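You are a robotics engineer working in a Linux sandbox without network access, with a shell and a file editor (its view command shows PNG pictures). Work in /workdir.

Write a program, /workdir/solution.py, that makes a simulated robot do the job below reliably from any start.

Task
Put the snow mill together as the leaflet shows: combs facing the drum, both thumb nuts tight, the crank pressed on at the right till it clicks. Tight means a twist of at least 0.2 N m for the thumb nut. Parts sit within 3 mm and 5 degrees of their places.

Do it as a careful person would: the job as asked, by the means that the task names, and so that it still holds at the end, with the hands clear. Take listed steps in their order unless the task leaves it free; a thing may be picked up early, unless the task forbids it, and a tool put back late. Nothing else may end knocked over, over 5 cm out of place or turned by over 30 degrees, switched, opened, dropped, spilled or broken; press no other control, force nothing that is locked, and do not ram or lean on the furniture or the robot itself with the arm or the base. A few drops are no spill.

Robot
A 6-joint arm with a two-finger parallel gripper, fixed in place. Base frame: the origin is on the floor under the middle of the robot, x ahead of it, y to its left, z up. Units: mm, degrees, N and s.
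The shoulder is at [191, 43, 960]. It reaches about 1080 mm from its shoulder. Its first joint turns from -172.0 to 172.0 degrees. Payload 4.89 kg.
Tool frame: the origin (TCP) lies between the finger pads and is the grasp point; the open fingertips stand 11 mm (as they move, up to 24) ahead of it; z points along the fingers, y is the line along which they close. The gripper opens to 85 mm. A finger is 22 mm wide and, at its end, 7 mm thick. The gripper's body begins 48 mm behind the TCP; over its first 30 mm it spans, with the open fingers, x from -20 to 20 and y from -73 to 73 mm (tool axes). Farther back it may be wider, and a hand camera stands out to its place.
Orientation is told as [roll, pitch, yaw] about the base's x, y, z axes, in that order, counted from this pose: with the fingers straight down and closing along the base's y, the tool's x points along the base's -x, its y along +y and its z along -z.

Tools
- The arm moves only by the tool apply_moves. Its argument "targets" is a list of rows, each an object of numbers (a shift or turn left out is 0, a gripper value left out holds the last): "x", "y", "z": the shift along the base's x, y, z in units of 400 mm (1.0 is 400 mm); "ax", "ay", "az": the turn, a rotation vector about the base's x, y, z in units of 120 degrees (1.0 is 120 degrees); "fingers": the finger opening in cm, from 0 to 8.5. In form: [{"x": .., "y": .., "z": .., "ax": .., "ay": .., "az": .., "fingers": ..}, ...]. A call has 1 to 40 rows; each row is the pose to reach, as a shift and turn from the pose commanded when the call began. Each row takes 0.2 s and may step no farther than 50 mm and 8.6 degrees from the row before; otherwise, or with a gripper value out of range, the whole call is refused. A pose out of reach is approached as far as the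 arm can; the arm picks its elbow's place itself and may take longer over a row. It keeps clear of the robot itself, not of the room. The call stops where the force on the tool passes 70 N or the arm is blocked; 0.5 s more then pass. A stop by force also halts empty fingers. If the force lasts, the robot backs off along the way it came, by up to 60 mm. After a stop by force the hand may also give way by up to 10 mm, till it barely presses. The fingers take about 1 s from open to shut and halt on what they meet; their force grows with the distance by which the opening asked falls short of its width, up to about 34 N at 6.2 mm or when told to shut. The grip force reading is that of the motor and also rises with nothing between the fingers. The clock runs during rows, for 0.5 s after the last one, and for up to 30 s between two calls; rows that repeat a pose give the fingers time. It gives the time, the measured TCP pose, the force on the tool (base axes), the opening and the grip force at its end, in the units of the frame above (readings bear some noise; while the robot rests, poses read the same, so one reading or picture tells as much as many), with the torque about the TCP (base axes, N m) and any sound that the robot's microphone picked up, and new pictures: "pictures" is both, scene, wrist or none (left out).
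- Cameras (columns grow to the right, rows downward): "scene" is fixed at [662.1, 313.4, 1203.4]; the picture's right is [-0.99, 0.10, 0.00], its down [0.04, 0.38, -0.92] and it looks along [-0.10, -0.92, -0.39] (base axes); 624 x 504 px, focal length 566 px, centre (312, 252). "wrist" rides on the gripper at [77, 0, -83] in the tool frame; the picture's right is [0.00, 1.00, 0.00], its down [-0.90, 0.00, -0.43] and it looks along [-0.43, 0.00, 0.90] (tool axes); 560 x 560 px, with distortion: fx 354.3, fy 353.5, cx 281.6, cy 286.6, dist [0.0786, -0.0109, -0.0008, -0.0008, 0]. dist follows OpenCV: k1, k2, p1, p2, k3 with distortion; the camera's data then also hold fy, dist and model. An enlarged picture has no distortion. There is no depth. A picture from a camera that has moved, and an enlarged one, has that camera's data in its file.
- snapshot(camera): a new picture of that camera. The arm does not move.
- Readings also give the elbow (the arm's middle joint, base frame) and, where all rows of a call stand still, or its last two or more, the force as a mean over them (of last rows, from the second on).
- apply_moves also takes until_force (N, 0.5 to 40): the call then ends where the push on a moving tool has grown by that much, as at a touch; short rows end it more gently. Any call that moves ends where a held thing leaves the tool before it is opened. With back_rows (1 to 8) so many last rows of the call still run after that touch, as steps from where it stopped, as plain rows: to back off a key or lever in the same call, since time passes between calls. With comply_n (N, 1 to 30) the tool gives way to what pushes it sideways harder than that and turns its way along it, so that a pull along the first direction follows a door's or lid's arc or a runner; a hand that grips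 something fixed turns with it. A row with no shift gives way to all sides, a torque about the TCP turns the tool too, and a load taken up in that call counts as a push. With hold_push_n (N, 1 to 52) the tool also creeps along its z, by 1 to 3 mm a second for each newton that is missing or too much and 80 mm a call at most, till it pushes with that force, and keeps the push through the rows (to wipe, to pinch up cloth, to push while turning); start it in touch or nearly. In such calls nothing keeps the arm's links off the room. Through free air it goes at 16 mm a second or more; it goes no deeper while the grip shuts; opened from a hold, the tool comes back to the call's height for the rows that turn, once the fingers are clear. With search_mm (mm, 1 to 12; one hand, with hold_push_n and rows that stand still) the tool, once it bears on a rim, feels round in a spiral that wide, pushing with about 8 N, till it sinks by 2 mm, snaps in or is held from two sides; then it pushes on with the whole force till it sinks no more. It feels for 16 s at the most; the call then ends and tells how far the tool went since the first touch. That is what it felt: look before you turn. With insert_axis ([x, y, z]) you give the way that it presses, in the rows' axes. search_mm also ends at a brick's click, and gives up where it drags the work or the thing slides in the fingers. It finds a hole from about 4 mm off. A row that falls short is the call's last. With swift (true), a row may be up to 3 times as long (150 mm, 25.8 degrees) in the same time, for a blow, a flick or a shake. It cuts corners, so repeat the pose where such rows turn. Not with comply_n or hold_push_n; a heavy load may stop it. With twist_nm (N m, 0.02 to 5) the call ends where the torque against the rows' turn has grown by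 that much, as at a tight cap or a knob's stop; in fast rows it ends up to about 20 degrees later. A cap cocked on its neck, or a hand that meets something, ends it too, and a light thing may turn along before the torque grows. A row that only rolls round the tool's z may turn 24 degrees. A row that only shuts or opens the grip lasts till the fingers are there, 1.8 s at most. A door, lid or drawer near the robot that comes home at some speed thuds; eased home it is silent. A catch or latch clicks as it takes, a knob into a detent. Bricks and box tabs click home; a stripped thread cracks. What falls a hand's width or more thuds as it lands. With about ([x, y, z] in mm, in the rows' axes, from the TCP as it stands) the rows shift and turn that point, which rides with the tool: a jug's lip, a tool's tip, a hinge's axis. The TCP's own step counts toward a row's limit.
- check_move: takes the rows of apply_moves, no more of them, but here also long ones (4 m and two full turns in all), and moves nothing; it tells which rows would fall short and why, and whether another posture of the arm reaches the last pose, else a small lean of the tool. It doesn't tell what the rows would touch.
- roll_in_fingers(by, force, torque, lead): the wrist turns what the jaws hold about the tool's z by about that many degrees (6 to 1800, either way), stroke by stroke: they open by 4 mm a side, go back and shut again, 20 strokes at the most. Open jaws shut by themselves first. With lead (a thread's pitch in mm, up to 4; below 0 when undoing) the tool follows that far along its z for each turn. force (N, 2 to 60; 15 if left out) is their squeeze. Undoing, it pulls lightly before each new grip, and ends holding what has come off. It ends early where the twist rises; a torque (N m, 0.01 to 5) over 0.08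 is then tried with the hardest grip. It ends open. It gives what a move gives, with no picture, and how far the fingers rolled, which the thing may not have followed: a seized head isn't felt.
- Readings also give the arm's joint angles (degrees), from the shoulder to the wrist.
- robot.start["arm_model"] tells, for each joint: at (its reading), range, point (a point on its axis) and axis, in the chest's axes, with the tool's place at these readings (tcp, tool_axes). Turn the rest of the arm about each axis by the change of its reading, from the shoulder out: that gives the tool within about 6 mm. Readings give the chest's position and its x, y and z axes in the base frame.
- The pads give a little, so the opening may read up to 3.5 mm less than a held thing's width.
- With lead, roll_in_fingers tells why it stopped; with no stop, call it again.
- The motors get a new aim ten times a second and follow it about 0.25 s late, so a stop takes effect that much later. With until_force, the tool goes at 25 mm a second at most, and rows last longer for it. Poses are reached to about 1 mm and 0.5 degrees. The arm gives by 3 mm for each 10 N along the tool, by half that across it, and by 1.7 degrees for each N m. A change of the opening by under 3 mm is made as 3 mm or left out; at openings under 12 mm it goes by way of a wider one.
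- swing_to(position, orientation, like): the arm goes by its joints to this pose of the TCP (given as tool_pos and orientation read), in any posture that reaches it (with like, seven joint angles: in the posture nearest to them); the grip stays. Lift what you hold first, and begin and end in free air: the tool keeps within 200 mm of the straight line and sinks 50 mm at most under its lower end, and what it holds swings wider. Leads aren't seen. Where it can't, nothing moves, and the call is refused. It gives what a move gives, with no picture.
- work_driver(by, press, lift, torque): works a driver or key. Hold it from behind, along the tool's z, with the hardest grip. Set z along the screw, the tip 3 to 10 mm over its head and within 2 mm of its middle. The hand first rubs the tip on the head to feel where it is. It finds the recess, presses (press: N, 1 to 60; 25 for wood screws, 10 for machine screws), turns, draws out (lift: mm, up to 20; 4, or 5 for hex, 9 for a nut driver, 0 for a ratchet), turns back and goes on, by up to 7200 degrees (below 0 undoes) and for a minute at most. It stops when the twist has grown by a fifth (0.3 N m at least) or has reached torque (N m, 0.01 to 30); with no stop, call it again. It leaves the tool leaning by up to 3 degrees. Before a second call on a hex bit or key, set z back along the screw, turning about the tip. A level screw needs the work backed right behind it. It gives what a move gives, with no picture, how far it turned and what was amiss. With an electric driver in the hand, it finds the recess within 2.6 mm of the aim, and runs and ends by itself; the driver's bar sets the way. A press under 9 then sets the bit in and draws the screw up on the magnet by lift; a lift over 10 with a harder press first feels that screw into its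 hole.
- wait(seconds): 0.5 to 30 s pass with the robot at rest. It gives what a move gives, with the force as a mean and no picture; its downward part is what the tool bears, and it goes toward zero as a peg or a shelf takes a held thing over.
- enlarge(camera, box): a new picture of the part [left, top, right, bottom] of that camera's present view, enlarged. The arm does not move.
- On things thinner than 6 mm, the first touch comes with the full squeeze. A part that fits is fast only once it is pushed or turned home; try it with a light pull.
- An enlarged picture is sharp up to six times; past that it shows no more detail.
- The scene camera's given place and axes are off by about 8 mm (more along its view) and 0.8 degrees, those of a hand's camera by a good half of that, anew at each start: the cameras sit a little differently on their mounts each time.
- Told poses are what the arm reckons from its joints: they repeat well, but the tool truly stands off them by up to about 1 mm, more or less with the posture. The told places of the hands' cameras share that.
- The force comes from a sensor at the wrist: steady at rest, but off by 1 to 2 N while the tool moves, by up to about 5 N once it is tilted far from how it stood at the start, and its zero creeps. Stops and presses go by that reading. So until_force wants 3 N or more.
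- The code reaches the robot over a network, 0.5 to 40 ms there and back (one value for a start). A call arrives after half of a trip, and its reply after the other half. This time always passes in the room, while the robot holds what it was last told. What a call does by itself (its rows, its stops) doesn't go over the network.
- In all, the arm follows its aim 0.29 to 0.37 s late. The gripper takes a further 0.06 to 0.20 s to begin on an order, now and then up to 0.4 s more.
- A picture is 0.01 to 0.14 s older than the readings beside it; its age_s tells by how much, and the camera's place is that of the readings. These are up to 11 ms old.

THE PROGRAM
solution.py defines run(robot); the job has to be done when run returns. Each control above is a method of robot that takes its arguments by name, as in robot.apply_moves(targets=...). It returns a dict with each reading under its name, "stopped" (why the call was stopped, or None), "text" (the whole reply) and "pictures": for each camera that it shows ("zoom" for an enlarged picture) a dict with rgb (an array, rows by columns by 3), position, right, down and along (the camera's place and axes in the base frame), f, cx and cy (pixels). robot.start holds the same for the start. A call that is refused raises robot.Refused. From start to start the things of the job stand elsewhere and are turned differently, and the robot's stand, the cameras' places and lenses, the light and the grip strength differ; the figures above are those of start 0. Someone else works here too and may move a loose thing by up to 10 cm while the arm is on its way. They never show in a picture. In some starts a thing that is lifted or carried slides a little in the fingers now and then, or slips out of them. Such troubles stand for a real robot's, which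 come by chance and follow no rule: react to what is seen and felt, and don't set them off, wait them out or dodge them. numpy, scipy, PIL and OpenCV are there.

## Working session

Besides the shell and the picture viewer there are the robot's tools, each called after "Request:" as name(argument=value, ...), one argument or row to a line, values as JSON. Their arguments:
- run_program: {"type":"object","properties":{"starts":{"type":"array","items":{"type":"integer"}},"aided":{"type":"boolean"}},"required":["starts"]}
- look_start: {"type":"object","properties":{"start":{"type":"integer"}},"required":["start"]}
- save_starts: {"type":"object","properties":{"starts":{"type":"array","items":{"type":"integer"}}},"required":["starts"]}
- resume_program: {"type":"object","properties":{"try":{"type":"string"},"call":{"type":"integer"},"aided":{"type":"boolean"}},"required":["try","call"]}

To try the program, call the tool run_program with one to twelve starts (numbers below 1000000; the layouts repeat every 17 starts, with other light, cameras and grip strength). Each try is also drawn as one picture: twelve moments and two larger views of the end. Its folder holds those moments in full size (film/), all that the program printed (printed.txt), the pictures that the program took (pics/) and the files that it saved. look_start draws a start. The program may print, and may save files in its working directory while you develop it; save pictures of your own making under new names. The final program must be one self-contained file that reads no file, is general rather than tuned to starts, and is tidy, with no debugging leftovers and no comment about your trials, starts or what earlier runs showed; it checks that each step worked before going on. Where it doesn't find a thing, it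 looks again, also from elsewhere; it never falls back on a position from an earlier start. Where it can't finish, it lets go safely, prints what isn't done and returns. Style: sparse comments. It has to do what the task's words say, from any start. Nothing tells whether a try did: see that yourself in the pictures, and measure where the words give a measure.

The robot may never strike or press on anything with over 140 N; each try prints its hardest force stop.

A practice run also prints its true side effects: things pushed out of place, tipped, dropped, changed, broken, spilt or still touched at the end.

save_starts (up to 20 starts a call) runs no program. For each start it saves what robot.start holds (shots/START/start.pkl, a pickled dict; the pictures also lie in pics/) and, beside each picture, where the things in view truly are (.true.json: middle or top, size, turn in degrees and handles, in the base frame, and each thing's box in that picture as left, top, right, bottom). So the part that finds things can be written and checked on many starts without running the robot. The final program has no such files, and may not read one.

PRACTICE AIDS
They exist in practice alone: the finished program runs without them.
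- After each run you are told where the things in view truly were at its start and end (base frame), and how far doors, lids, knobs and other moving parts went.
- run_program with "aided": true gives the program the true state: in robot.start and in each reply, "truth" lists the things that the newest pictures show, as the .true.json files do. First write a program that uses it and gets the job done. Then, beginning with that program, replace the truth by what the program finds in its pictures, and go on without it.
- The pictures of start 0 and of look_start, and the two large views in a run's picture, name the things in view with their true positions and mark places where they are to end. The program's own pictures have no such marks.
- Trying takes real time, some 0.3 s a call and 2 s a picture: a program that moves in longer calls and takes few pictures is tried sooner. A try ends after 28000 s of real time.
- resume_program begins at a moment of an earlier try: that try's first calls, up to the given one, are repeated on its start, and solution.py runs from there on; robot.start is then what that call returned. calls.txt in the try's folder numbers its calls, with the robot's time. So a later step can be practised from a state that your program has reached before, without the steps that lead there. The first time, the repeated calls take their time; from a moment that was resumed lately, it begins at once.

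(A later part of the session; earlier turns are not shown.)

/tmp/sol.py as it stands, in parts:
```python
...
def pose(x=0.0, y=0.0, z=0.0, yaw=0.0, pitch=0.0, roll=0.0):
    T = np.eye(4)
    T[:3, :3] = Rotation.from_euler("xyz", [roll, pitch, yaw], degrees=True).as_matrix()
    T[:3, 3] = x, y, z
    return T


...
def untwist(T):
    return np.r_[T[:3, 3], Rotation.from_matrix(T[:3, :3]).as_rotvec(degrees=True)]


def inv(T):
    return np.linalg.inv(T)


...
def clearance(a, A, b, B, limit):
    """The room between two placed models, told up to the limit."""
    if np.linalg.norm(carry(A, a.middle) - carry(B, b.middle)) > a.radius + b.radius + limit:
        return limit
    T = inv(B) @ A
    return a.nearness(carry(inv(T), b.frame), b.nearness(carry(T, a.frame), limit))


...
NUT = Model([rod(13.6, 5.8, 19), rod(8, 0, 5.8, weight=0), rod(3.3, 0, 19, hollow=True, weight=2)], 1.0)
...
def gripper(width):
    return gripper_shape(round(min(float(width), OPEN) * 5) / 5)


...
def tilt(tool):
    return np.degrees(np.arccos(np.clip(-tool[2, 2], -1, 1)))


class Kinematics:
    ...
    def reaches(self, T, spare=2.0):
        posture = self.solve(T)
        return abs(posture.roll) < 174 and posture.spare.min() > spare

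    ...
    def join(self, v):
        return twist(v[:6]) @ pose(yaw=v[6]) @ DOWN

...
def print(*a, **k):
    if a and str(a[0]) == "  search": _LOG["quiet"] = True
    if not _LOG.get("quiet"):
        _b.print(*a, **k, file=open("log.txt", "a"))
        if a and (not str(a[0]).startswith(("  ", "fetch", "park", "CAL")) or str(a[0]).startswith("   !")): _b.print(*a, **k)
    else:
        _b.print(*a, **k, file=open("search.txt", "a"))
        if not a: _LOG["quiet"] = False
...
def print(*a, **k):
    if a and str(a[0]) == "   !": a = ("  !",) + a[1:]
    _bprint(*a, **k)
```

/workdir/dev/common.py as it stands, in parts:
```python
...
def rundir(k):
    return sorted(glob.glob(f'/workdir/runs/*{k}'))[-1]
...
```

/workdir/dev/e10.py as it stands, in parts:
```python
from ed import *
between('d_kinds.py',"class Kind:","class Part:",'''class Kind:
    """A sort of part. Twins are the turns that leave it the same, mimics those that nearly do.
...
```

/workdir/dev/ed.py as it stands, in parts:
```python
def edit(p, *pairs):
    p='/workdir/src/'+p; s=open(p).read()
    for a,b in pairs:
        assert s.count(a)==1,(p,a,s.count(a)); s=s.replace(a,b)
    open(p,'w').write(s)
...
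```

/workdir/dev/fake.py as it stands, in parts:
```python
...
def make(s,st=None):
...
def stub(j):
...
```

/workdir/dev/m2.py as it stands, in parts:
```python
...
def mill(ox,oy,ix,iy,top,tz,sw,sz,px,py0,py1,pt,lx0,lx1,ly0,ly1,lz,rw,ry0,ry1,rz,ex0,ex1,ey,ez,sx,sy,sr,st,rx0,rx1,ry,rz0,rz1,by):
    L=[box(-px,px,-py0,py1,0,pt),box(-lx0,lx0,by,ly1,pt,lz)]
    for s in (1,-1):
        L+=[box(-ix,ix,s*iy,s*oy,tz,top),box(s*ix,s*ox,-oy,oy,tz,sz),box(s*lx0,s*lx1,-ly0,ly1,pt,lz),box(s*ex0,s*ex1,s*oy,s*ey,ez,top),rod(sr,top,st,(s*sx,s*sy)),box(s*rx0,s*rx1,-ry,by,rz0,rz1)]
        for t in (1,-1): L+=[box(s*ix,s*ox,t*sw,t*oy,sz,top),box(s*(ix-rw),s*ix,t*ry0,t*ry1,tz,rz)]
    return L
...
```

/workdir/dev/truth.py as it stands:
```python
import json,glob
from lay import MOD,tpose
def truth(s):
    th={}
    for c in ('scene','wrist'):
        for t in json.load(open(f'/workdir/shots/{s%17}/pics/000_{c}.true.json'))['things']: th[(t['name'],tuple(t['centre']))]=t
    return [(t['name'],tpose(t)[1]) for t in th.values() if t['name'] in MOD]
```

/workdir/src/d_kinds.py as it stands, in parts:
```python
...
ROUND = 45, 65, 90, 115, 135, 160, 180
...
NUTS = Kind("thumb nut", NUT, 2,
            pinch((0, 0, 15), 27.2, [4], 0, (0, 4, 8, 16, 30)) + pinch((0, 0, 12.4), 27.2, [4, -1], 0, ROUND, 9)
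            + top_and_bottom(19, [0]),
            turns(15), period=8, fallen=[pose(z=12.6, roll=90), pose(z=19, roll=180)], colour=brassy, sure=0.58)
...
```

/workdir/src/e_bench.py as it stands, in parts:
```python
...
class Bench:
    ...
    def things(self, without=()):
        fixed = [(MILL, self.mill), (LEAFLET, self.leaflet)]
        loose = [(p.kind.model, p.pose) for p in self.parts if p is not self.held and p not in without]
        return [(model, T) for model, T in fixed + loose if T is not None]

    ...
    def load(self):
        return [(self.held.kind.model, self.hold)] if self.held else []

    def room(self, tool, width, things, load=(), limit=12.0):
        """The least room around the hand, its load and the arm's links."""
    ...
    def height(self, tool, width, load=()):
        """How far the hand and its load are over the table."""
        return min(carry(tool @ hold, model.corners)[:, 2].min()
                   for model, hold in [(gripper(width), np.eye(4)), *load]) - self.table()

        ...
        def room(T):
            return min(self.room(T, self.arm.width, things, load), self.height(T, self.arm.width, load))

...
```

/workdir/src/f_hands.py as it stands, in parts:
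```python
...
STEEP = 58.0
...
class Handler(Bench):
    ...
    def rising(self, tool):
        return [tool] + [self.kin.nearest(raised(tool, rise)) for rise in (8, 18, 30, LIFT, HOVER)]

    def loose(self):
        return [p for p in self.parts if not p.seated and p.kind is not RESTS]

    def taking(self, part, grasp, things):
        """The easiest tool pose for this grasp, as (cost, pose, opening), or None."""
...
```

```bash
cd /workdir; cat src/g_job.py dev/hooks.py dev/drop.py
```

```text
# ---------------------------------------------------------------- the job

RUNWAY = Model([box(-60, 75, -200, -60, 0, 60)])
CRANK_ROOM = Model([box(60, 140, -75, 75, 0, 60)])
PITCH = 1.0
TIGHT = 0.32
NUT_GAP = 34.0
HUB = 59.8


def feel_round(depth_at, enough, tries=9):
    """Tries small sideways offsets, near the best so far, till one lets the part in. Gives it, or None."""
    untried = [np.array(cell) * 0.55 for cell in itertools.product(range(-4, 5), repeat=2)]
    best, least = np.zeros(2), np.inf
    for _ in range(tries):
        untried.sort(key=lambda c: np.linalg.norm(c - best) + 0.3 * np.linalg.norm(c))
        offset = untried.pop(0)
        left = depth_at(offset)
        if left < enough:
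            return offset
        if left < least - 1.2:
            best, least = offset, left
    return None


class Job(Handler):
    def __init__(self, robot):
        super().__init__(robot)
        self.started = self.target = None

    def aim(self, mill, T):
        return mill @ T @ inv(self.hold)

    def push(self, part, home, handle, force):
        """Pushes a part home into the bay with the shut fingertips. Tells how far short they stopped."""
        arm, along, home = self.arm, self.mill[:3, 1], self.mill @ home
        run_up = gap(home, part.pose)[0] + 9
        start, end = next(self.pushes(part, home, carry(home, handle), along, run_up), (None, None))
        if start is None:
            raise Failed(f"no room to push the {part.kind.name}")
        arm.grip(0)
        self.travel(start)
        self.way_out = [start] + self.rising(start)[3:]
        if arm.feel(shifted(end, -7 * along), force, 3):
            arm.feel(shifted(end, 4 * along), force, 0.7)
        short = (end - arm.tool)[:3, 3] @ along
        print("  push", round(tilt(end)), short, arm.force)
        part.pose = shifted(home, -max(0.0, short) * along)
        self.leave()
        return short

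    def offset(self, part, seat, axis=2, move=False, strict=False):
        """How far a picture shows the part from its seat, looking mainly along one axis; None if it is not there."""
        model, T, others = part.kind.model, self.mill @ seat, self.things([part])
        view = self.inspect(model, T, others, move)
        U = best_match([view], model, T, T @ grid((axis, 14, 1)), others, 0.7)[0]
        sigma = np.r_[0.5 + 1.5 * np.eye(3)[axis], 1, 1, 1]
        U, support = refine([view], model, U, sigma, others, axes=shifted(self.mill, carry(U, model.middle) - self.mill[:3, 3]))
        likeness = best_match([view], model, U, U[None], others)[1] * part.kind.marked([view], U, others)
        print("  confirm", part.kind.name, untwist(inv(T) @ U), round(support, 2), round(likeness, 2))
        return None if support < 0.52 or strict and likeness < 0.8 * part.kind.sure else inv(T) @ U

    def confirm(self, part, seat, axis=2):
        """Looks, twice if need be, whether the part sits in its place."""
        for move in (False, True, True):
            off = self.offset(part, seat, axis, move)
            if off is not None and gap(off, np.eye(4))[0] < 2.2 and gap(off, np.eye(4))[1] < 3.5:
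                part.pose, part.seated = self.mill @ seat, True
                return
        if off is None:
            self.lose(part, "is not in its place")
        part.pose = self.mill @ seat @ off
        raise Failed(f"the {part.kind.name} does not sit right")

    def find_again(self, point):
        """A part that was lost over the mill may have fallen into its place."""
        kind, seat = self.target or (None, None)
        if kind in self.missing() and np.hypot(*(carry(inv(self.mill), point) - seat[:3, 3])[:2]) < 60:
            part = Part(kind, self.mill @ seat)
            offs = [off for _ in range(3) for off in [self.offset(part, seat, move=True, strict=True)] if off is not None]
            if len(offs) > 1:
                part.pose, self.started = part.pose @ offs[0], part
                return self.parts.append(part)
        super().find_again(point)

    def slide_in(self, kind, way, home, handle):
        """Starts the drawer or the screen into the bay by its handle, and pushes it home."""
        arm = self.arm
        if self.started not in self.parts:
            self.fetch(kind, [way])
            self.way_out = [arm.tool]
            if not arm.follow([self.aim(self.mill, T) for T in way[1:-1]], 4, until_force=5):
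                self.doubt = arm.tool[:3, 3]
                raise Failed(f"the {kind.name} met something on its way")
            self.regard()
            mill = self.mill_here()
            self.way_out = [self.aim(mill, T) for T in way[-2::-1]]

            for side, drop in ((0, 0), (0, 1.2), (1.2, 0.6), (-1.2, 0.6), (0, -1.2), (0, 2.4)):
                start, end = (self.aim(mill, shifted(T, [side, 0, -drop])) for T in way[-2:])
                arm.settle(start)
                arm.feel(end, 5, 1.5)
                self.check_grip()
                print("  slid", side, drop, round(gap(arm.tool, end)[0], 1))
                if gap(arm.tool, end)[0] < 6:
                    break
            else:
                raise Failed(f"the {kind.name} does not slide in")
            self.started = self.held
            self.let_go()
        part = self.started
        for force in (7, 12):
            short = self.push(part, home, handle, force)
            if short < -2.4:
                self.lose(part, "is not in the bay")
            if short < 1.5:
                part.pose, part.seated = self.mill @ home, True
                return
        self.confirm(part, home, 1)

    def lower(self, mill, seat, entry, end, enough, hug=0.0):
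        """Lowers the held part to a height over its seat; on the rim, it feels round for the opening.
        Once inside, the part keeps to the right by hug."""
        arm, self.way_out = self.arm, [self.arm.tool]

        def left(offset):
            depth = max(entry - 6, end + 3)
            stops = (0, entry + 2.5), (0, depth), (hug, min(depth, end + 5)), (hug, end)
            above, inside, near, last = (self.aim(mill, shifted(seat, (offset[0] + x, offset[1], z))) for x, z in stops)
            arm.settle(above)
            if arm.feel(inside, 4, 0.7) and arm.feel(near, 6, 2):
                arm.feel(last, 4, 0.6)
            self.check_grip()
            print("  lower", offset, untwist(inv(seat) @ inv(mill) @ arm.tool @ self.hold))
            return (arm.tool - last)[2, 3]

        if feel_round(left, enough) is None:
            raise Failed(f"the {self.held.kind.name} does not go in")

    def drop_in(self, kind, seat, entry, end=-1.0, top=0.0, hug=0.0):
        part, self.started, self.target = self.started, None, (kind, seat)
        if part not in self.parts:
            self.fetch(kind, [[raised(seat, max(entry, top) + 8), raised(seat, max(end, 0.5))]])
            part = self.held
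            self.lower(self.mill_here(), seat, entry, end, 2 if hug else min(7, (entry - end) / 2), hug)
            self.let_go(5)
        self.confirm(part, seat)

    def tighten(self, part, tool, seat):
        """Turns a nut down its stud, stroke by stroke, from this tool pose. Tells whether it came tight."""
        arm, stud, things = self.arm, shifted(self.mill, (part.pose - self.mill)[:3, 3]), self.things([part])
        grasp, travel = inv(stud) @ tool, (stud - self.mill @ seat)[2, 3]

        def at(angle, turned):
            return stud @ pose(z=-min(travel, PITCH * turned / 360), yaw=angle) @ grasp

        def free(angle):
            return (abs(self.kin.solve(tool).roll - angle) < 160
                    and all(self.kin.reaches(T) and self.room(T, NUT_GAP, things, limit=1) > 0.5
                            for T in (at(angle, 0), at(angle, np.inf))))

        first, last = (max([0, *itertools.takewhile(free, range(s * 10, s * 200, s * 10))], key=abs) for s in SIDES)
        print("  span", first, last, travel)
        angle, turned, snug, tight = 0.0, 0.0, False, False
        for _ in range(60):
            arm.grip(0)
            if not 22 < arm.width < 29:
                break
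            stops = np.linspace(angle, last, 2 + int(angle - last) // 20)[1:]
            arm.follow([at(a, turned + angle - a) for a in stops], turn=1.5 if snug else 7, twist_nm=TIGHT if snug else 0.08)
            met, middle = "torque" in str(arm.reply["stopped"]), (angle + last) / 2
            now = middle + wrap(heading(inv(stud) @ arm.tool @ inv(grasp)) - middle)
            turned, angle = turned + angle - now, first
            print("  stroke", round(now), round(turned), arm.force, arm.reply["moment"], arm.width)
            tight, snug = snug and met, snug or met
            if tight or turned > 3600:
                break
            arm.grip(NUT_GAP)
            arm.go(*(at(a, turned) for a in np.linspace(now, first, 2 + int(first - now) // 20)[1:]))
            arm.settle(at(first, turned))
        arm.grip(NUT_GAP)
        self.way_out = self.rising(arm.tool)[2:]
        self.leave()
        return tight

    def screw_on(self, seat):
        """Sets a nut on its stud and turns it till it is tight."""
        arm, self.target = self.arm, (NUTS, seat)
        if self.started in self.parts:
            part = self.started
            self.travel(self.rising(part.pose @ inv(self.hold))[-1])
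            arm.grip(NUT_GAP)
            if not self.straddle(part.pose @ inv(self.hold)):
                self.lose(part, "is not on its stud")
        else:
            self.fetch(NUTS, [[raised(seat, 20), raised(seat, 0.5)]], steep=9)
            self.lower(self.mill_here(), seat, 11.2, 5.5, 3)
            part, self.started, self.held = self.held, self.held, None
            part.pose = arm.tool @ self.hold
        tight = self.tighten(part, arm.tool, seat)
        self.confirm(part, seat)
        if not tight:
            raise Failed("the thumb nut is not tight")

    def press_on(self):
        """Slides the crank onto the shaft and presses till it clicks."""
        arm = self.arm
        way = self.fetch(CRANKS, [[pose(86, 0, 100, roll=roll), pose(58.5, 0, 100, roll=roll)] for roll in (8, 10, 6)])
        part, mill = self.held, self.mill_here()
        self.way_out, inward, arm.sounds = [arm.tool], -mill[:3, 0], ""

        def at(x, offset):
            return self.aim(mill, shifted(way[0], [x - way[0][0, 3], *offset]))

        def left(offset):
            arm.settle(at(80, offset))
            arm.feel(at(66, offset), 5, 0.7)
            self.check_grip()
            print("  crank", offset, untwist(inv(mill) @ arm.tool @ self.hold))
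            return (at(66, offset) - arm.tool)[:3, 3] @ inward

        offset = feel_round(left, 4)
        if offset is None:
            raise Failed("the crank does not go onto the shaft")
        for force in (8, 14, 24):
            if "snap" not in arm.sounds:
                arm.feel(at(56, offset), force, 0.5)
                print("  press", force, untwist(inv(mill) @ arm.tool @ self.hold), arm.sounds)
        if "snap" not in arm.sounds:
            raise Failed("the crank does not click")
        arm.settle(at(HUB, offset))
        self.let_go()
        arm.rest(3)
        seats = [pose(HUB, 0, 100, roll=roll) for roll in range(-170, 20, 10)]
        others = self.things([part])
        view = self.inspect(CRANK, self.mill @ seats[8], others)
        T, _ = max((best_match([view], CRANK, self.mill @ T, self.mill @ T @ grid((3, 5, 1)), others) for T in seats),
                   key=lambda found: found[1])
        print("  hangs", untwist(inv(self.mill) @ T), _)
        self.confirm(part, inv(self.mill) @ T, 0)

    def look_round(self):
        self.find_mill()
        self.calibrate()
        self.survey()
        if len(self.parts) < 8:
            raise Failed("the parts are not in sight")
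        self.ground = cv2.convexHull(np.float32([carry(inv(self.mill), p.pose[:3, 3])[:2] for p in self.parts]))
        self.reserved = [(RUNWAY, self.mill), (CRANK_ROOM, self.mill)]

    def steps(self):
        """The leaflet's steps: a name, a method and its arguments."""
        yield "drawer", self.slide_in, DRAWERS, [
            pose(24, -112, 45), pose(0, -112, 30), pose(0, -112, 7.5), pose(0, -58, 7.5)
        ], pose(0, 0.5, 5.8), (0, -65.6, 30)
        yield "screen", self.slide_in, SCREENS, [
            pose(26, -100, 90), pose(26, -100, 78), pose(0, -100, 74), pose(0, -97, 67.4, roll=-3), pose(0, -54, 66.9)
        ], pose(0, 0.2, 66.4), (0, -69.1, 9)
        for s, side in zip(SIDES, ("right", "left")):
            yield f"{side} bearing", self.drop_in, BEARINGS, pose(s * 46.2, 0, 84.7), 36
        for yaw, side in ((180, "back"), (0, "front")):
            yield f"{side} comb", self.drop_in, COMBS, pose(yaw=yaw) @ pose(0, -31.3, 78.4), 42
        yield "drum", self.drop_in, DRUMS, pose(0, 0, 100), 25, -1.0, 45
        for s, side in zip(SIDES, ("right", "left")):
            yield f"{side} keeper", self.drop_in, KEEPERS, pose(s * 46.2, 0, 100.7), 20, 4.8, 0, s * 0.7
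        yield "hopper", self.drop_in, HOPPERS, pose(0, 0, 120.2), 14.4
        for s, side in zip(SIDES, ("back", "front")):
            yield f"{side} thumb nut", self.screw_on, pose(*s * STUD, 123.5)
        yield "crank", self.press_on
        yield "lid", self.drop_in, LIDS, pose(0, 0, 162.2), 7.6

    def attempt(self, step, *arguments):
        """Does a step, trying again after each mishap."""
        self.started = self.target = None
        for count in range(12):
            try:
                self.recover(keep_hold=count % 2 == 1)
                return step(*arguments)
            except (Failed, self.robot.Refused) as failure:
                reason = failure
        raise Stuck(reason)

    def withdraw(self):
        """Puts down what is held and takes the hand up and away."""
        self.doubt = None
        for move in (lambda: self.recover(False), lambda: self.travel(self.kin.nearest(raised(self.arm.tool, 80)))):
            try:
                move()
            except (Failed, self.robot.Refused) as failure:
                print("While withdrawing:", failure)


def run(robot):
    job = Job(robot)
    to_do = list(job.steps())
    try:
        job.attempt(job.look_round)
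        while to_do:
            job.attempt(*to_do[0][1:])
            del to_do[0]
    except Stuck as failure:
        print(f"Stopped, because {failure}. Not fitted:", ", ".join(name for name, *_ in to_do))
    job.withdraw()


# ---- dev hooks
import sys as _sys, pickle as _pickle, time as _time, traceback as _tb, builtins as _b
np.set_printoptions(suppress=True, linewidth=200, precision=2)
_LOG = {"views": [], "fits": [], "states": [], "calls": 0}
def print(*a, **k):
    if a and str(a[0]) == "  search": _LOG["quiet"] = True
    if not _LOG.get("quiet"):
        _b.print(*a, **k, file=open("log.txt", "a"))
        if a and (not str(a[0]).startswith(("  ", "fetch", "park", "CAL")) or str(a[0]).startswith("   !")): _b.print(*a, **k)
    else:
        _b.print(*a, **k, file=open("search.txt", "a"))
        if not a: _LOG["quiet"] = False
def _put(b):
    with open("views.bin", "ab") as f: at = f.tell(); f.write(b.tobytes())
    return at, len(b)
_View = View.__init__
def _init(self, picture, camera, tool=None, width=None):
    _View(self, picture, camera, tool, width)
    self.id = len(_LOG["views"])
    _LOG["views"].append(dict(at=_put(cv2.imencode(".png", self.rgb)[1]), f=picture["f"], cx=picture["cx"], cy=picture["cy"], camera=camera, tool=tool, width=width))
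View.__init__ = _init
_refine = refine
def refine(views, model, T, *a, **k):
    out = _refine(views, model, T, *a, **k)
    name = next((n for n, v in globals().items() if v is model), None)
    _LOG["fits"].append(([(v.id, v.camera) for v in views], name, T, out[0], out[1]))
    return out
class _Count:
    def __init__(self, robot): self._r = robot
    def __getattr__(self, n):
        v = getattr(self._r, n)
        if n in ("start", "Refused"): return v
        def f(*a, **k):
            _LOG["calls"] += 1
            try: r = v(*a, **k)
            except self._r.Refused as e: _LOG["said"] = "refused " + str(e); print("   ~ refused", n, str(e)[:200]); raise
            if n == "check_move": _LOG["said"] = r["text"].replace("\n", " ")
            return r
        return f
_run = run
def run(robot):
    t = _time.process_time()
    try:
        _run(_Count(robot))
    except Exception:
        e = _sys.exc_info(); print("FAILED", repr(e[1]), [(f.name, f.lineno) for f in _tb.extract_tb(e[2])][1:])
    finally:
        print("cpu", round(_time.process_time() - t))
        _pickle.dump(_LOG, open("log.pkl", "wb"))
def _finit(self, *a):
    Exception.__init__(self, *a); print("   !", *a, f"(call {_LOG['calls']}, view {len(_LOG['views'])})")
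Failed.__init__ = _finit
_note = Arm.note
def _nnote(self, reply):
    skip = ("text", "time_s", "tool_pos", "orientation", "force", "moment", "width", "grip_force", "joint angles", "elbow", "pictures", "mean force", "chest position", "chest axes", "arm_model", "truth", "joints allow a turn about the tool's z of")
    extra = {k: v for k, v in reply.items() if k not in skip and v and not k.startswith("stopped in") and "changed by as much as was asked" not in str(v)}
    if extra: print("   ~", reply["time_s"], _LOG["calls"], str(extra)[:300])
    return _note(self, reply)
Arm.note = _nnote
_cp = Arm.can_pass
def _ncp(self, poses):
    ok = _cp(self, poses)
    if not ok: print("   cannot pass", _LOG["calls"], _LOG.get("said", "")[:400])
    return ok
Arm.can_pass = _ncp
_attempt = Job.attempt
def _nattempt(self, step, *a):
    if self.mill is not None and self.parts:
        _LOG["states"].append(dict(call=_LOG["calls"], mill=self.mill, leaflet=self.leaflet, mount=self.arm.mount, ground=self.ground,
                                   parts=[(p.kind.name, p.pose, p.seated) for p in self.parts]))
        print("  == step", len(_LOG["states"]) - 1, "call", _LOG["calls"], "view", len(_LOG["views"]))
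    return _attempt(self, step, *a)
Job.attempt = _nattempt

# ---- dev: drops parts on purpose
_D = dict(armed=False, rng=None, truth={}, kind=None, step=0)
_KINDS = None
_P = 0.5
_enl = Arm.picture
_getattr = _Count.__getattr__
def _ga(self, n):
    v = _getattr(self, n)
    if n != "enlarge": return v
    def f(*a, **k):
        r = v(*a, **k)
        for t in r.get("truth") or []: _D["truth"][(t["name"], tuple(t["centre"]))] = t
        return r
    return f
_Count.__getattr__ = _ga
_travel = Bench.travel
def _ntravel(self, goal):
    if self.held and _D["armed"] and (_KINDS is None or self.held.kind.name in _KINDS):
        _D["armed"] = False; rng = _D["rng"]; arm = self.arm
        path = self.kin.path([arm.tool, *next(p for p in self.routes(goal) if arm.can_pass(p))], 44)
        k = int(rng.integers(min(len(path), 10)) if rng.random() < 0.7 else rng.integers(len(path)))
        T = path[k]; n = k
        if k > 6: arm.go(*path[:k - 6], step=44); path = path[k - 6:]; k = 6
        rows = arm.rows(self.kin.path([arm.tool, *path[:k + 2]], 48, 8))
        rows[min(k, len(rows) - 1)]["fingers"] = min(8.5, arm.width / 10 + 0.8)
        arm.note(self.robot.apply_moves(targets=rows)); arm.grip(0)
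        _D["kind"] = self.held.kind; _D["truth"] = {}
        print("  DROP", self.held.kind.name, "row", n, "at", carry(inv(self.mill) @ T @ self.hold, self.held.kind.model.middle).round(), "height", round(self.height(T, arm.width, self.load())), "call", _LOG["calls"], "view", len(_LOG["views"]))
        raise Failed("dropped")
    return _travel(self, goal)
Bench.travel = _ntravel
_fa = Bench.find_again
def _nfa(self, point):
    _fa(self, point); k = _D["kind"]
    if k:
        for t in _D["truth"].values():
            if t["name"].endswith(k.name): print("  TRUE", carry(inv(self.mill), t["centre"]).round(), {a: t[a] for a in t if a in ("size", "tilt", "yaw")})
        for p in self.loose():
            if p.kind is k: print("  EST ", carry(inv(self.mill) @ p.pose, k.model.middle).round(), "up", p.pose[2, :3].round(1))
        _D["kind"] = None
Bench.find_again = _nfa
_att2 = Job.attempt
def _natt2(self, step, *a):
    if _D["rng"] is None: _D["rng"] = np.random.default_rng(int(abs(self.robot.start["pictures"]["wrist"]["f"]) * 1000))
    _D["armed"] = _D["rng"].random() < _P
    try: _att2(self, step, *a)
    except Stuck as f:
        print("SKIPPED step", len(_LOG["states"]) - 1, f)
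        for k in KINDS: k.count = sum(p.kind is k for p in self.parts)
        self.doubt = None
Job.attempt = _natt2
_bprint = print
def print(*a, **k):
    if a and str(a[0]) == "   !": a = ("  !",) + a[1:]
    _bprint(*a, **k)
```

```bash
cd /workdir/dev; cat t19.py; cat fake.py | head -120; cat ed.py; cat py
```

```text
from fake import *
L=pickle.load(open(rundir('028_start9')+'/log.pkl','rb')); j=stub(make(9,L['states'][11])); p=[p for p in j.loose() if p.kind is NUTS][0]
print([(q.kind.name,carry(inv(j.mill),q.pose[:3,3]).round()) for q in j.loose()])
p.pose=j.mill@pose(-129,-87,19,roll=180); steps=list(j.steps()); j.steps=lambda:steps[:12]; trial(j,'nut',11)
# geometry-only stand-in for the robot
from common import *
g=load('a-z'); globals().update(g)
from truth import truth
import os
mills=pickle.load(open('/workdir/dev/mills.pkl','rb'))
NAMES={'snow screen':SCREENS,'snow drawer':DRAWERS,'brass bearing':BEARINGS,'bearing keeper':KEEPERS,'steel comb':COMBS,'toothed drum':DRUMS,'mill hopper':HOPPERS,'hopper lid':LIDS,'thumb nut':NUTS,'mill crank':CRANKS,'drum rest':RESTS}
LEAF={4:(-42,167,2.3),1:(0,209,0),0:(-7,201,-1),2:(-100,137,-8),3:(-58,198,-1),6:(0,209,0),7:(-68,209,0),12:(14,194,-1.5),13:(-101,147,3),15:(72,164,3.7)}
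STATES=pickle.load(open('/workdir/dev/states.pkl','rb')) if os.path.exists('/workdir/dev/states.pkl') else {}
def make(s,st=None):
    class R: start=pickle.load(open(f'/workdir/shots/{s%17}/start.pkl','rb'))
    j=Job(R); st=st or STATES.get(s)
    if st:
        j.mill,j.leaflet=st['mill'],st['leaflet']
        for n,T,z in st['parts']: j.parts.append(Part(next(k for k in KINDS if k.name==n),T)); j.parts[-1].seated=z
    else:
        j.mill=mills[s].copy(); j.mill[2,3]=740
        j.mill=pose(*j.mill[:3,3],heading(j.mill))
        x,y,a=LEAF.get(s,(0,209,0)); j.leaflet=j.mill@pose(x,y,0,a)
        for n,T in truth(s):
            k=NAMES[n]
            if k is CRANKS: T=shifted(T,[0,0,-10.6])@k.lying
            if not any(p.kind is k and gap(p.pose,T)[0]<5 for p in j.parts): j.parts.append(Part(k,T))
        if not any(p.kind is RESTS for p in j.parts):
            for p in list(j.parts):
                if p.kind is DRUMS: j.parts.append(Part(RESTS,raised(p.pose,-33)))
    j.ground=st['ground'] if st else cv2.convexHull(np.float32([carry(inv(j.mill),p.pose[:3,3])[:2] for p in j.parts]))
    j.reserved=[(RUNWAY,j.mill),(CRANK_ROOM,j.mill)]
    return j
def stub(j):
    a=j.arm; n=[0]
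    def follow(poses,step=40,turn=7,**k):
        for T in poses: assert j.kin.reaches(T,0),('unreachable',j.kin.solve(T).spare,j.kin.solve(T).roll)
        a.tool=poses[-1]; a.sounds='snap'
        if 'twist_nm' in k: n[0]+=1; a.reply=dict(stopped='torque' if n[0]%4>1 else None,moment=0); return n[0]%4<2
        return True
    def grip(w):
        a.width=min(w,85)
        if w==0 and getattr(j,'want',None): a.width=j.want; j.want=None
        if w==0 and sys._getframe(1).f_code.co_name=='tighten': a.width=25
    a.follow=follow; a.grip=grip; a.can_pass=lambda p:True; a.rest=lambda *x:None
    j.close_up=lambda *x:None; j.locate=lambda *x:True; j.regard=lambda:None; j.mill_here=lambda:j.mill; j.scene=lambda:None
    pick=j.pick
    def p2(plan): j.want=plan.grasp.width; pick(plan)
    j.pick=p2
    def offset(part,seat,axis=2,move=False): j.inspect(part.kind.model,j.mill@seat,j.things([part]),move); return np.eye(4)
    j.offset=offset
    class V:
        def shows(s,*a): return False
    j.close_up=lambda *x:V()
    push=j.push
    j.push=lambda *x: push(*x)*0
    j.find_again=lambda p:None
    feel=a.feel
    a.feel=lambda T,*x: feel(raised(T,5),*x) and False if sys._getframe(1).f_code.co_name=='drag' and x[0]==4 else feel(T,*x)
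    a.tool=shifted(DOWN,carry(j.mill,[0,-100,300])); a.width=85
    return j
def trial(j,label,first=0):
    import io,contextlib,traceback
    t=time.time(); out=io.StringIO(); ok=True
    with contextlib.redirect_stdout(out):
        try:
            for name,step,*args in list(j.steps())[first:]: j.started=None; step(*args)
        except Exception as e: ok=False; print('FAIL',name,repr(e),[f.name for f in traceback.extract_tb(e.__traceback__)][1:])
    ls=[l for l in out.getvalue().splitlines() if l[0]!=' ' or ('span' in l and '1' not in l[:9])]
    print(label,round(time.time()-t),'s;','; '.join(l[:200] if 'FAIL' in l else l.split('[')[0].replace('fetch ','')[:22] for l in ls if not(l.startswith('fetch') and float(l.split()[-3])<4)),flush=True)
    return ok
if __name__=='__main__':
    for s in map(int,sys.argv[1:]): trial(stub(make(s)),s)
def edit(p, *pairs):
    p='/workdir/src/'+p; s=open(p).read()
    for a,b in pairs:
        assert s.count(a)==1,(p,a,s.count(a)); s=s.replace(a,b)
    open(p,'w').write(s)
def between(p,a,b,new):
    p='/workdir/src/'+p; s=open(p).read(); i=s.index(a); j=s.index(b,i) if b else len(s); open(p,'w').write(s[:i]+new+s[j:])
#!/bin/bash
cd /workdir/dev; PYTHONPATH=/workdir/dev:$PYTHONPATH exec python "$@"
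```

```bash
cd /workdir/dev; cat near.py; cat hunt.py; cat common.py
```

```text
# planner test: a part lies close to the mill, or stuck over its seat
from fallen import *
IDX={'bearing':(2,3),'comb':(4,5),'keeper':(7,8),'thumb nut':(10,11),'drum':(6,),'crank':(12,),'lid':(13,),'hopper':(9,),'screen':(1,),'drawer':(0,)}
def near(s,seed,name):
    rng=np.random.default_rng(seed); k=IDX[name][-1]; j=stub(make(s,ALL[s][k])); part=[p for p in j.loose() if p.kind.name==name][0]; kind=part.kind
    while True:
        att=[kind.lying,*kind.fallen]; a=rng.integers(len(att)); xy=rng.uniform((-170,-190),(170,130))
        T=j.mill@placed(kind.model,att[a],*xy,0,rng.uniform(0,360))
        if all(clearance(kind.model,T,*t,5)>0.5 for t in j.things([part])) and clearance(kind.model,T,MILL,j.mill,50)<25: break
    part.pose=T; steps=list(j.steps()); j.steps=lambda:steps[:k+1]
    return trial(j,f'{s}/{seed} {name} att{a} {xy.round()}',k)
def stuck(s,k,dz):
    j=stub(make(s,ALL[s][k])); steps=list(j.steps()); name,_,kind,seat,*_=steps[k]; j.steps=lambda:steps[:k+1]
    part=[p for p in j.loose() if p.kind is kind][0]; part.pose=j.mill@raised(seat,dz)
    return trial(j,f'{s} {name} +{dz}',k)
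if __name__=='__main__':
    if sys.argv[1]=='stuck':
        for k in (2,3,4,5,6,7,8,9,13):
            for dz in (4,10): stuck(1,k,dz)
    else:
        names=sys.argv[3].split(',')
        for seed in range(int(sys.argv[1]),int(sys.argv[2])): near(sorted(ALL)[seed%len(ALL)],seed,names[seed%len(names)])
# offline test of the hunt on the pictures taken after a drop
from fake import *
import re,io,contextlib
def cases(run):
    out=[]; step=None
    for l in open(rundir(run)+'/log.txt'):
        if l.startswith('  == step'): step=int(l.split()[2])
        m=re.match(r'  DROP (.*) row.*at \[(.*)\].*view (\d+)',l)
        if m: out.append(dict(step=step,name=m[1],at=np.array(m[2].split(),float),view=int(m[3]),true=[]))
        m=re.match(r"  TRUE \[(.*?)\].*tilt': (\d+)",l)
        if m: out[-1]['true'].append((np.array(m[1].split(),float),int(m[2])))
    return out
def test(run,c,V,L,verbose=False):
    st=L['states'][c['step']]; j=make(int(run.split('start')[1]),st); j.arm.mount=st['mount']
    kind=next(k for k in KINDS if k.name==c['name']); n=kind.count
    nxt=L['states'][min(c['step']+1,len(L['states'])-1)]
    mine=[p for p in j.loose() if p.kind is kind]
    if not c['true'] or not mine: return
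    t,tl=min(c['true'],key=lambda t:min(0,-min(np.linalg.norm(carry(inv(j.mill)@p.pose,kind.model.middle)-t[0]) for p in j.parts if p.kind is kind))+1000*(t[0][2]>100))
    if t[2]<-100: return
    j.parts.remove(min(mine,key=lambda p:np.linalg.norm(carry(inv(j.mill),p.pose[:3,3])-c['at'])))
    j.missing=lambda:[kind] if sum(p.kind is kind for p in j.parts)<n else []
    wide=[V[c['view']+i] for i in range(2)]; j.review(wide) if 0 else None
    end=min(len(L['views']),c['view']+(30 if nxt is st or nxt['call']-st['call']>400 else 5))
    def circle(point,reach):
        vs=[V[i] for i in range(c['view'],end) if V[i].width>80 and V[i].inside(V[i].pixel(point),60)]
        vs.sort(key=lambda v:-v.f/np.linalg.norm(v.camera[:3,3]-point)); return vs[:4]
    j.circle=circle; before=list(j.parts); t0=time.time(); out=io.StringIO()
    with contextlib.redirect_stdout(out): j.hunt(wide,(c['at'][0]-190,c['at'][0]+190),(c['at'][1]-190,c['at'][1]+190),[])
    new=[p for p in j.parts if p not in before]
    print(run[9:],c['view'],c['name'],'T',t,tl,'|',*[f"err {carry(inv(j.mill)@p.pose,kind.model.middle).round()-t} up {p.pose[2,:3].round(2)}" for p in new] or ['NONE'],round(time.time()-t0),'s',*[l.split('[')[1][:9] for l in out.getvalue().splitlines() if l],flush=True)
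    return j,new,wide
if __name__=='__main__':
    for run in sys.argv[2:]:
        V,L=views(g,run)
        for c in cases(run):
            if sys.argv[1]=='all' or c['name'] in sys.argv[1].split(','): test(run,c,V,L); V.clear()
import sys,pickle,json,time,glob
def load(files='abc'):
    g={}
    exec(compile(''.join(open(f).read() for f in sorted(glob.glob('/workdir/src/[%s]_*.py'%files))),'sol','exec'),g); return g
import numpy as np, cv2
np.set_printoptions(suppress=True,linewidth=190,precision=2)
def rundir(k):
    return sorted(glob.glob(f'/workdir/runs/*{k}'))[-1]
def views(g,k):
    L=pickle.load(open(rundir(k)+'/log.pkl','rb'))
    class Lazy(dict):
        def __missing__(s,i):
            v=L['views'][i]; v['jpg']=v['jpg'] if 'jpg' in v else np.fromfile(rundir(k)+'/views.bin',np.uint8,v['at'][1],offset=v['at'][0]); s[i]=g['View'](dict(rgb=cv2.imdecode(v['jpg'],1),f=v['f'],cx=v['cx'],cy=v['cy']),v['camera'],v['tool'],v['width']); s[i].id=i; return s[i]
    return Lazy(),L
def overlay(g,v,things,scale=1.0,gain=True,text=''):
    im=v.rgb.astype(np.float32)
    if gain: im=255*(im/max(60,np.percentile(im,99.5))).clip(0,1)**.75
    im=cv2.resize(np.uint8(im),None,fx=scale,fy=scale,interpolation=cv2.INTER_CUBIC if scale>1 else cv2.INTER_AREA)
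    for k,(m,T,*c) in enumerate(things):
        o=g['Outline'](v,m,T,hand=m not in [x[0] for x in v.hand()])
        if len(o.points):
            for p in (o.project(g['inv'](v.camera)@T)[0]+.5)*scale: im[int(p[1]),int(p[0])]=c[0] if c else (255,0,255)
    cv2.putText(im,text,(4,14),0,.45,(255,255,0)); return im
def sheet(ims,n,out='/workdir/v/t.png'):
    h=max(i.shape[0] for i in ims); w=max(i.shape[1] for i in ims); S=np.zeros((h*((len(ims)+n-1)//n),w*n,3),np.uint8)
    for k,i in enumerate(ims): S[k//n*h:k//n*h+i.shape[0],k%n*w:k%n*w+i.shape[1]]=i
    cv2.imwrite(out,S[...,::-1])
```

```bash
cd /workdir/dev; time ./py t19.py; cat > t20.py <<'E'
from fake import *
L=pickle.load(open(rundir('028_start9')+'/log.pkl','rb')); j=stub(make(9,L['states'][11])); p=[p for p in j.loose() if p.kind is NUTS][0]
p.pose=j.mill@pose(-129,-87,19,roll=180)
print(untwist(j.mill), p.pose[:3,3])
for k,g in enumerate(NUTS.grasps):
    t=j.taking(p,g,j.things([p]))
    tl=min(tilt(p.pose@tw@inv(g.hold)) for tw in NUTS.twins)
    if tl<STEEP: print(k,round(tl),g.cost,g.width,t and (round(t[0],1),t[2]), [round(min(tilt(T@tw@inv(g.hold)) for tw in NUTS.twins)) for T in (NUTS.lying,*NUTS.fallen)])
E
./py t20.py
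```

```text
[('lid', array([281., -87.,   1.])), ('crank', array([ 110., -102.,   11.])), ('thumb nut', array([-136.,  -97.,   19.]))]
nut 50 s; drag thumb nut ; drag thumb nut ; drag thumb nut ; drag thumb nut ; drag thumb nut ; FAIL front thumb nut Failed('no way to bring the thumb nut to the mill') ['screw_on', 'fetch', 'arrange']
[ 307.72 -576.29  739.68    0.05   -0.01 -135.02] [ 337.46 -423.57  758.72]
18 0 9.0 27.2 (np.float64(0.0), 43.2) [180, 90, 0]
19 20 9.0 27.2 None [160, 70, 20]
20 45 9.0 27.2 None [135, 45, 45]
29 45 9.0 27.2 None [135, 45, 45]
30 20 9.0 27.2 None [160, 70, 20]
31 0 9.0 27.2 (np.float64(0.0), 43.2) [180, 90, 0]
32 0 9.0 27.2 (np.float64(0.0), 43.2) [180, 90, 0]
33 20 9.0 27.2 None [160, 70, 20]
34 45 9.0 27.2 None [135, 45, 45]
43 45 9.0 27.2 None [135, 45, 45]
44 20 9.0 27.2 None [160, 70, 20]
45 0 9.0 27.2 (np.float64(0.0), 43.2) [180, 90, 0]
46 0 10.5 27.2 (np.float64(0.0), 43.2) [180, 90, 0]
47 20 10.5 27.2 (np.float64(5.4), 35.2) [160, 70, 20]
48 45 10.5 27.2 None [135, 45, 45]
57 45 10.5 27.2 None [135, 45, 45]
58 20 10.5 27.2 (np.float64(3.3), 43.2) [160, 70, 20]
59 0 10.5 27.2 (np.float64(0.0), 43.2) [180, 90, 0]
60 0 10.5 27.2 (np.float64(0.0), 43.2) [180, 90, 0]
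61 20 10.5 27.2 (np.float64(5.4), 35.2) [160, 70, 20]
62 45 10.5 27.2 None [135, 45, 45]
71 45 10.5 27.2 None [135, 45, 45]
72 20 10.5 27.2 (np.float64(3.3), 43.2) [160, 70, 20]
73 0 10.5 27.2 (np.float64(0.0), 43.2) [180, 90, 0]
real	0m50.713s
user	0m50.430s
sys	0m0.095s
```

```bash
cd /workdir/dev; cat >> t20.py <<'E'
print()
for k in (48,57,62,71):
    g=NUTS.grasps[k]; row=[]
    for tw in NUTS.twins:
        T=p.pose@tw@inv(g.hold)
        row.append((int(j.kin.reaches(T)),round(j.height(T,g.width),1),round(min(j.room(U,35.2,j.things([p]),limit=4) for U in j.rising(T)),1), round(min(clearance(gripper(35.2),U,NUT,p.pose,2) for U in j.rising(T)),1)))
    print(k,' '.join('%d/%.1f/%.0f/%.1f'%r for r in row))
E
./py t20.py | tail -4
```

```text
48 1/1.3/4/2.0 1/1.3/4/2.0 1/1.3/4/2.0 1/1.3/4/2.0 1/1.3/4/2.0 1/1.3/4/2.0 1/1.3/4/2.0 1/1.3/-16/2.0 1/1.3/-38/2.0 1/1.3/-51/2.0 1/1.3/-45/2.0 1/1.3/-44/2.0 1/1.3/-36/2.0 1/1.3/-24/2.0 1/1.3/-17/2.0 1/1.3/-11/2.0 1/1.3/3/2.0 1/1.3/4/2.0 1/1.3/4/2.0 1/1.3/4/2.0 0/1.3/4/2.0 1/1.3/4/2.0 1/1.3/4/2.0 1/1.3/4/2.0
57 1/1.3/-36/2.0 1/1.3/-24/2.0 1/1.3/-17/2.0 1/1.3/-11/2.0 1/1.3/3/2.0 1/1.3/4/2.0 1/1.3/4/2.0 1/1.3/4/2.0 1/1.3/4/2.0 1/1.3/4/2.0 1/1.3/4/2.0 1/1.3/4/2.0 1/1.3/4/2.0 1/1.3/4/2.0 1/1.3/4/2.0 1/1.3/4/2.0 1/1.3/4/2.0 1/1.3/4/2.0 1/1.3/4/2.0 1/1.3/-16/2.0 0/1.3/-38/2.0 1/1.3/-51/2.0 1/1.3/-45/2.0 1/1.3/-44/2.0
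62 1/1.3/-36/2.0 1/1.3/-24/2.0 1/1.3/-17/2.0 1/1.3/-11/2.0 1/1.3/3/2.0 1/1.3/4/2.0 1/1.3/4/2.0 1/1.3/4/2.0 0/1.3/4/2.0 1/1.3/4/2.0 1/1.3/4/2.0 1/1.3/4/2.0 1/1.3/4/2.0 1/1.3/4/2.0 1/1.3/4/2.0 1/1.3/4/2.0 1/1.3/4/2.0 1/1.3/4/2.0 1/1.3/4/2.0 1/1.3/-16/2.0 1/1.3/-38/2.0 1/1.3/-51/2.0 1/1.3/-45/2.0 1/1.3/-44/2.0
71 1/1.3/4/2.0 1/1.3/4/2.0 1/1.3/4/2.0 1/1.3/4/2.0 1/1.3/4/2.0 1/1.3/4/2.0 1/1.3/4/2.0 1/1.3/-16/2.0 0/1.3/-38/2.0 1/1.3/-51/2.0 1/1.3/-45/2.0 1/1.3/-44/2.0 1/1.3/-36/2.0 1/1.3/-24/2.0 1/1.3/-17/2.0 1/1.3/-11/2.0 1/1.3/3/2.0 1/1.3/4/2.0 1/1.3/4/2.0 1/1.3/4/2.0 1/1.3/4/2.0 1/1.3/4/2.0 1/1.3/4/2.0 1/1.3/4/2.0
```

```bash
cd /workdir/dev; cp -r ../src /tmp/src_0720; cat > e11.py <<'E'
from ed import *
edit('d_kinds.py',("27.2, [4, -1], 0, ROUND, 9)","27.2, [4, -1.5], 0, ROUND, 9)"))
E
./py e11.py; ./py t19.py; (timeout 500 ./py near.py 0 14 "bearing,keeper,thumb nut,comb" > /tmp/n1.txt &  timeout 500 ./py near.py 14 28 "bearing,keeper,thumb nut,comb" > /tmp/n2.txt; wait); cat /tmp/n1.txt /tmp/n2.txt | cut -c1-200
```

```text
[('lid', array([281., -87.,   1.])), ('crank', array([ 110., -102.,   11.])), ('thumb nut', array([-136.,  -97.,   19.]))]
nut 7 s; park thumb nut ; park thumb nut 
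0/0 bearing att3 [ 15. 109.] 23 s; FAIL left bearing Failed('no way to bring the bearing to the mill') ['drop_in', 'fetch', 'arrange']
1/1 keeper att1 [-101. -106.] 3 s; park keeper 
2/2 thumb nut att1 [ -37. -130.] 16 s; park thumb nut ; park thumb nut 
4/3 comb att3 [-89.  66.] 10 s; drag comb ; park comb 
6/4 bearing att2 [  4. 122.] 10 s; park bearing ; park bearing 
7/5 keeper att2 [105. -25.] 9 s; park keeper ; park keeper 
9/6 thumb nut att2 [-107.  -31.] 8 s; park thumb nut ; park thumb nut 
10/7 comb att1 [ 18. 129.] 14 s; drag comb ; drag comb ; park comb 
11/8 bearing att1 [ -83. -131.] 31 s; drag bearing ; park bearing ; park bearing 
13/9 keeper att3 [ 73. 103.] 12 s; park keeper ; park keeper ; park keeper 
14/10 thumb nut att2 [-99.  75.] 9 s; park thumb nut ; park thumb nut 
16/11 comb att2 [152.   9.] 31 s; park thumb nut ; park comb ; park thumb nut ; park thumb nut ; park keeper ; park keeper ; park keeper ; park keeper ; park keeper ; park keeper ; park keeper ; park 
0/12 bearing att1 [ -82. -130.] 4 s; park comb ; park bearing 
1/13 keeper att3 [107. -31.] 16 s; park hopper ; park keeper ; park keeper 
2/14 thumb nut att2 [   2. -117.] 8 s; park thumb nut ; park thumb nut 
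4/15 comb att2 [  24. -143.] 5 s; park comb ; park comb 
6/16 bearing att3 [103.  23.] 9 s; park keeper ; park bearing ; park bearing 
7/17 keeper att2 [-115.  -12.] 7 s; park keeper ; park keeper 
9/18 thumb nut att1 [ 80. 100.] 20 s; park thumb nut ; park thumb nut 
10/19 comb att1 [-64. 103.] 6 s; park comb ; park comb 
11/20 bearing att2 [-86. -18.] 13 s; park bearing ; park bearing 
13/21 keeper att3 [  68. -119.] 4 s; park keeper ; park keeper 
14/22 thumb nut att0 [101. -55.] 2 s; 
16/23 comb att0 [  48. -149.] 0 s; 
0/24 bearing att1 [82. 73.] 13 s; park bearing ; park bearing 
1/25 keeper att0 [ -33. -130.] 3 s; keeper 13.6 36 35.2
2/26 thumb nut att0 [-55.  99.] 1 s; 
4/27 comb att3 [-70. 112.] 12 s; drag comb ; park comb ; park comb 
```

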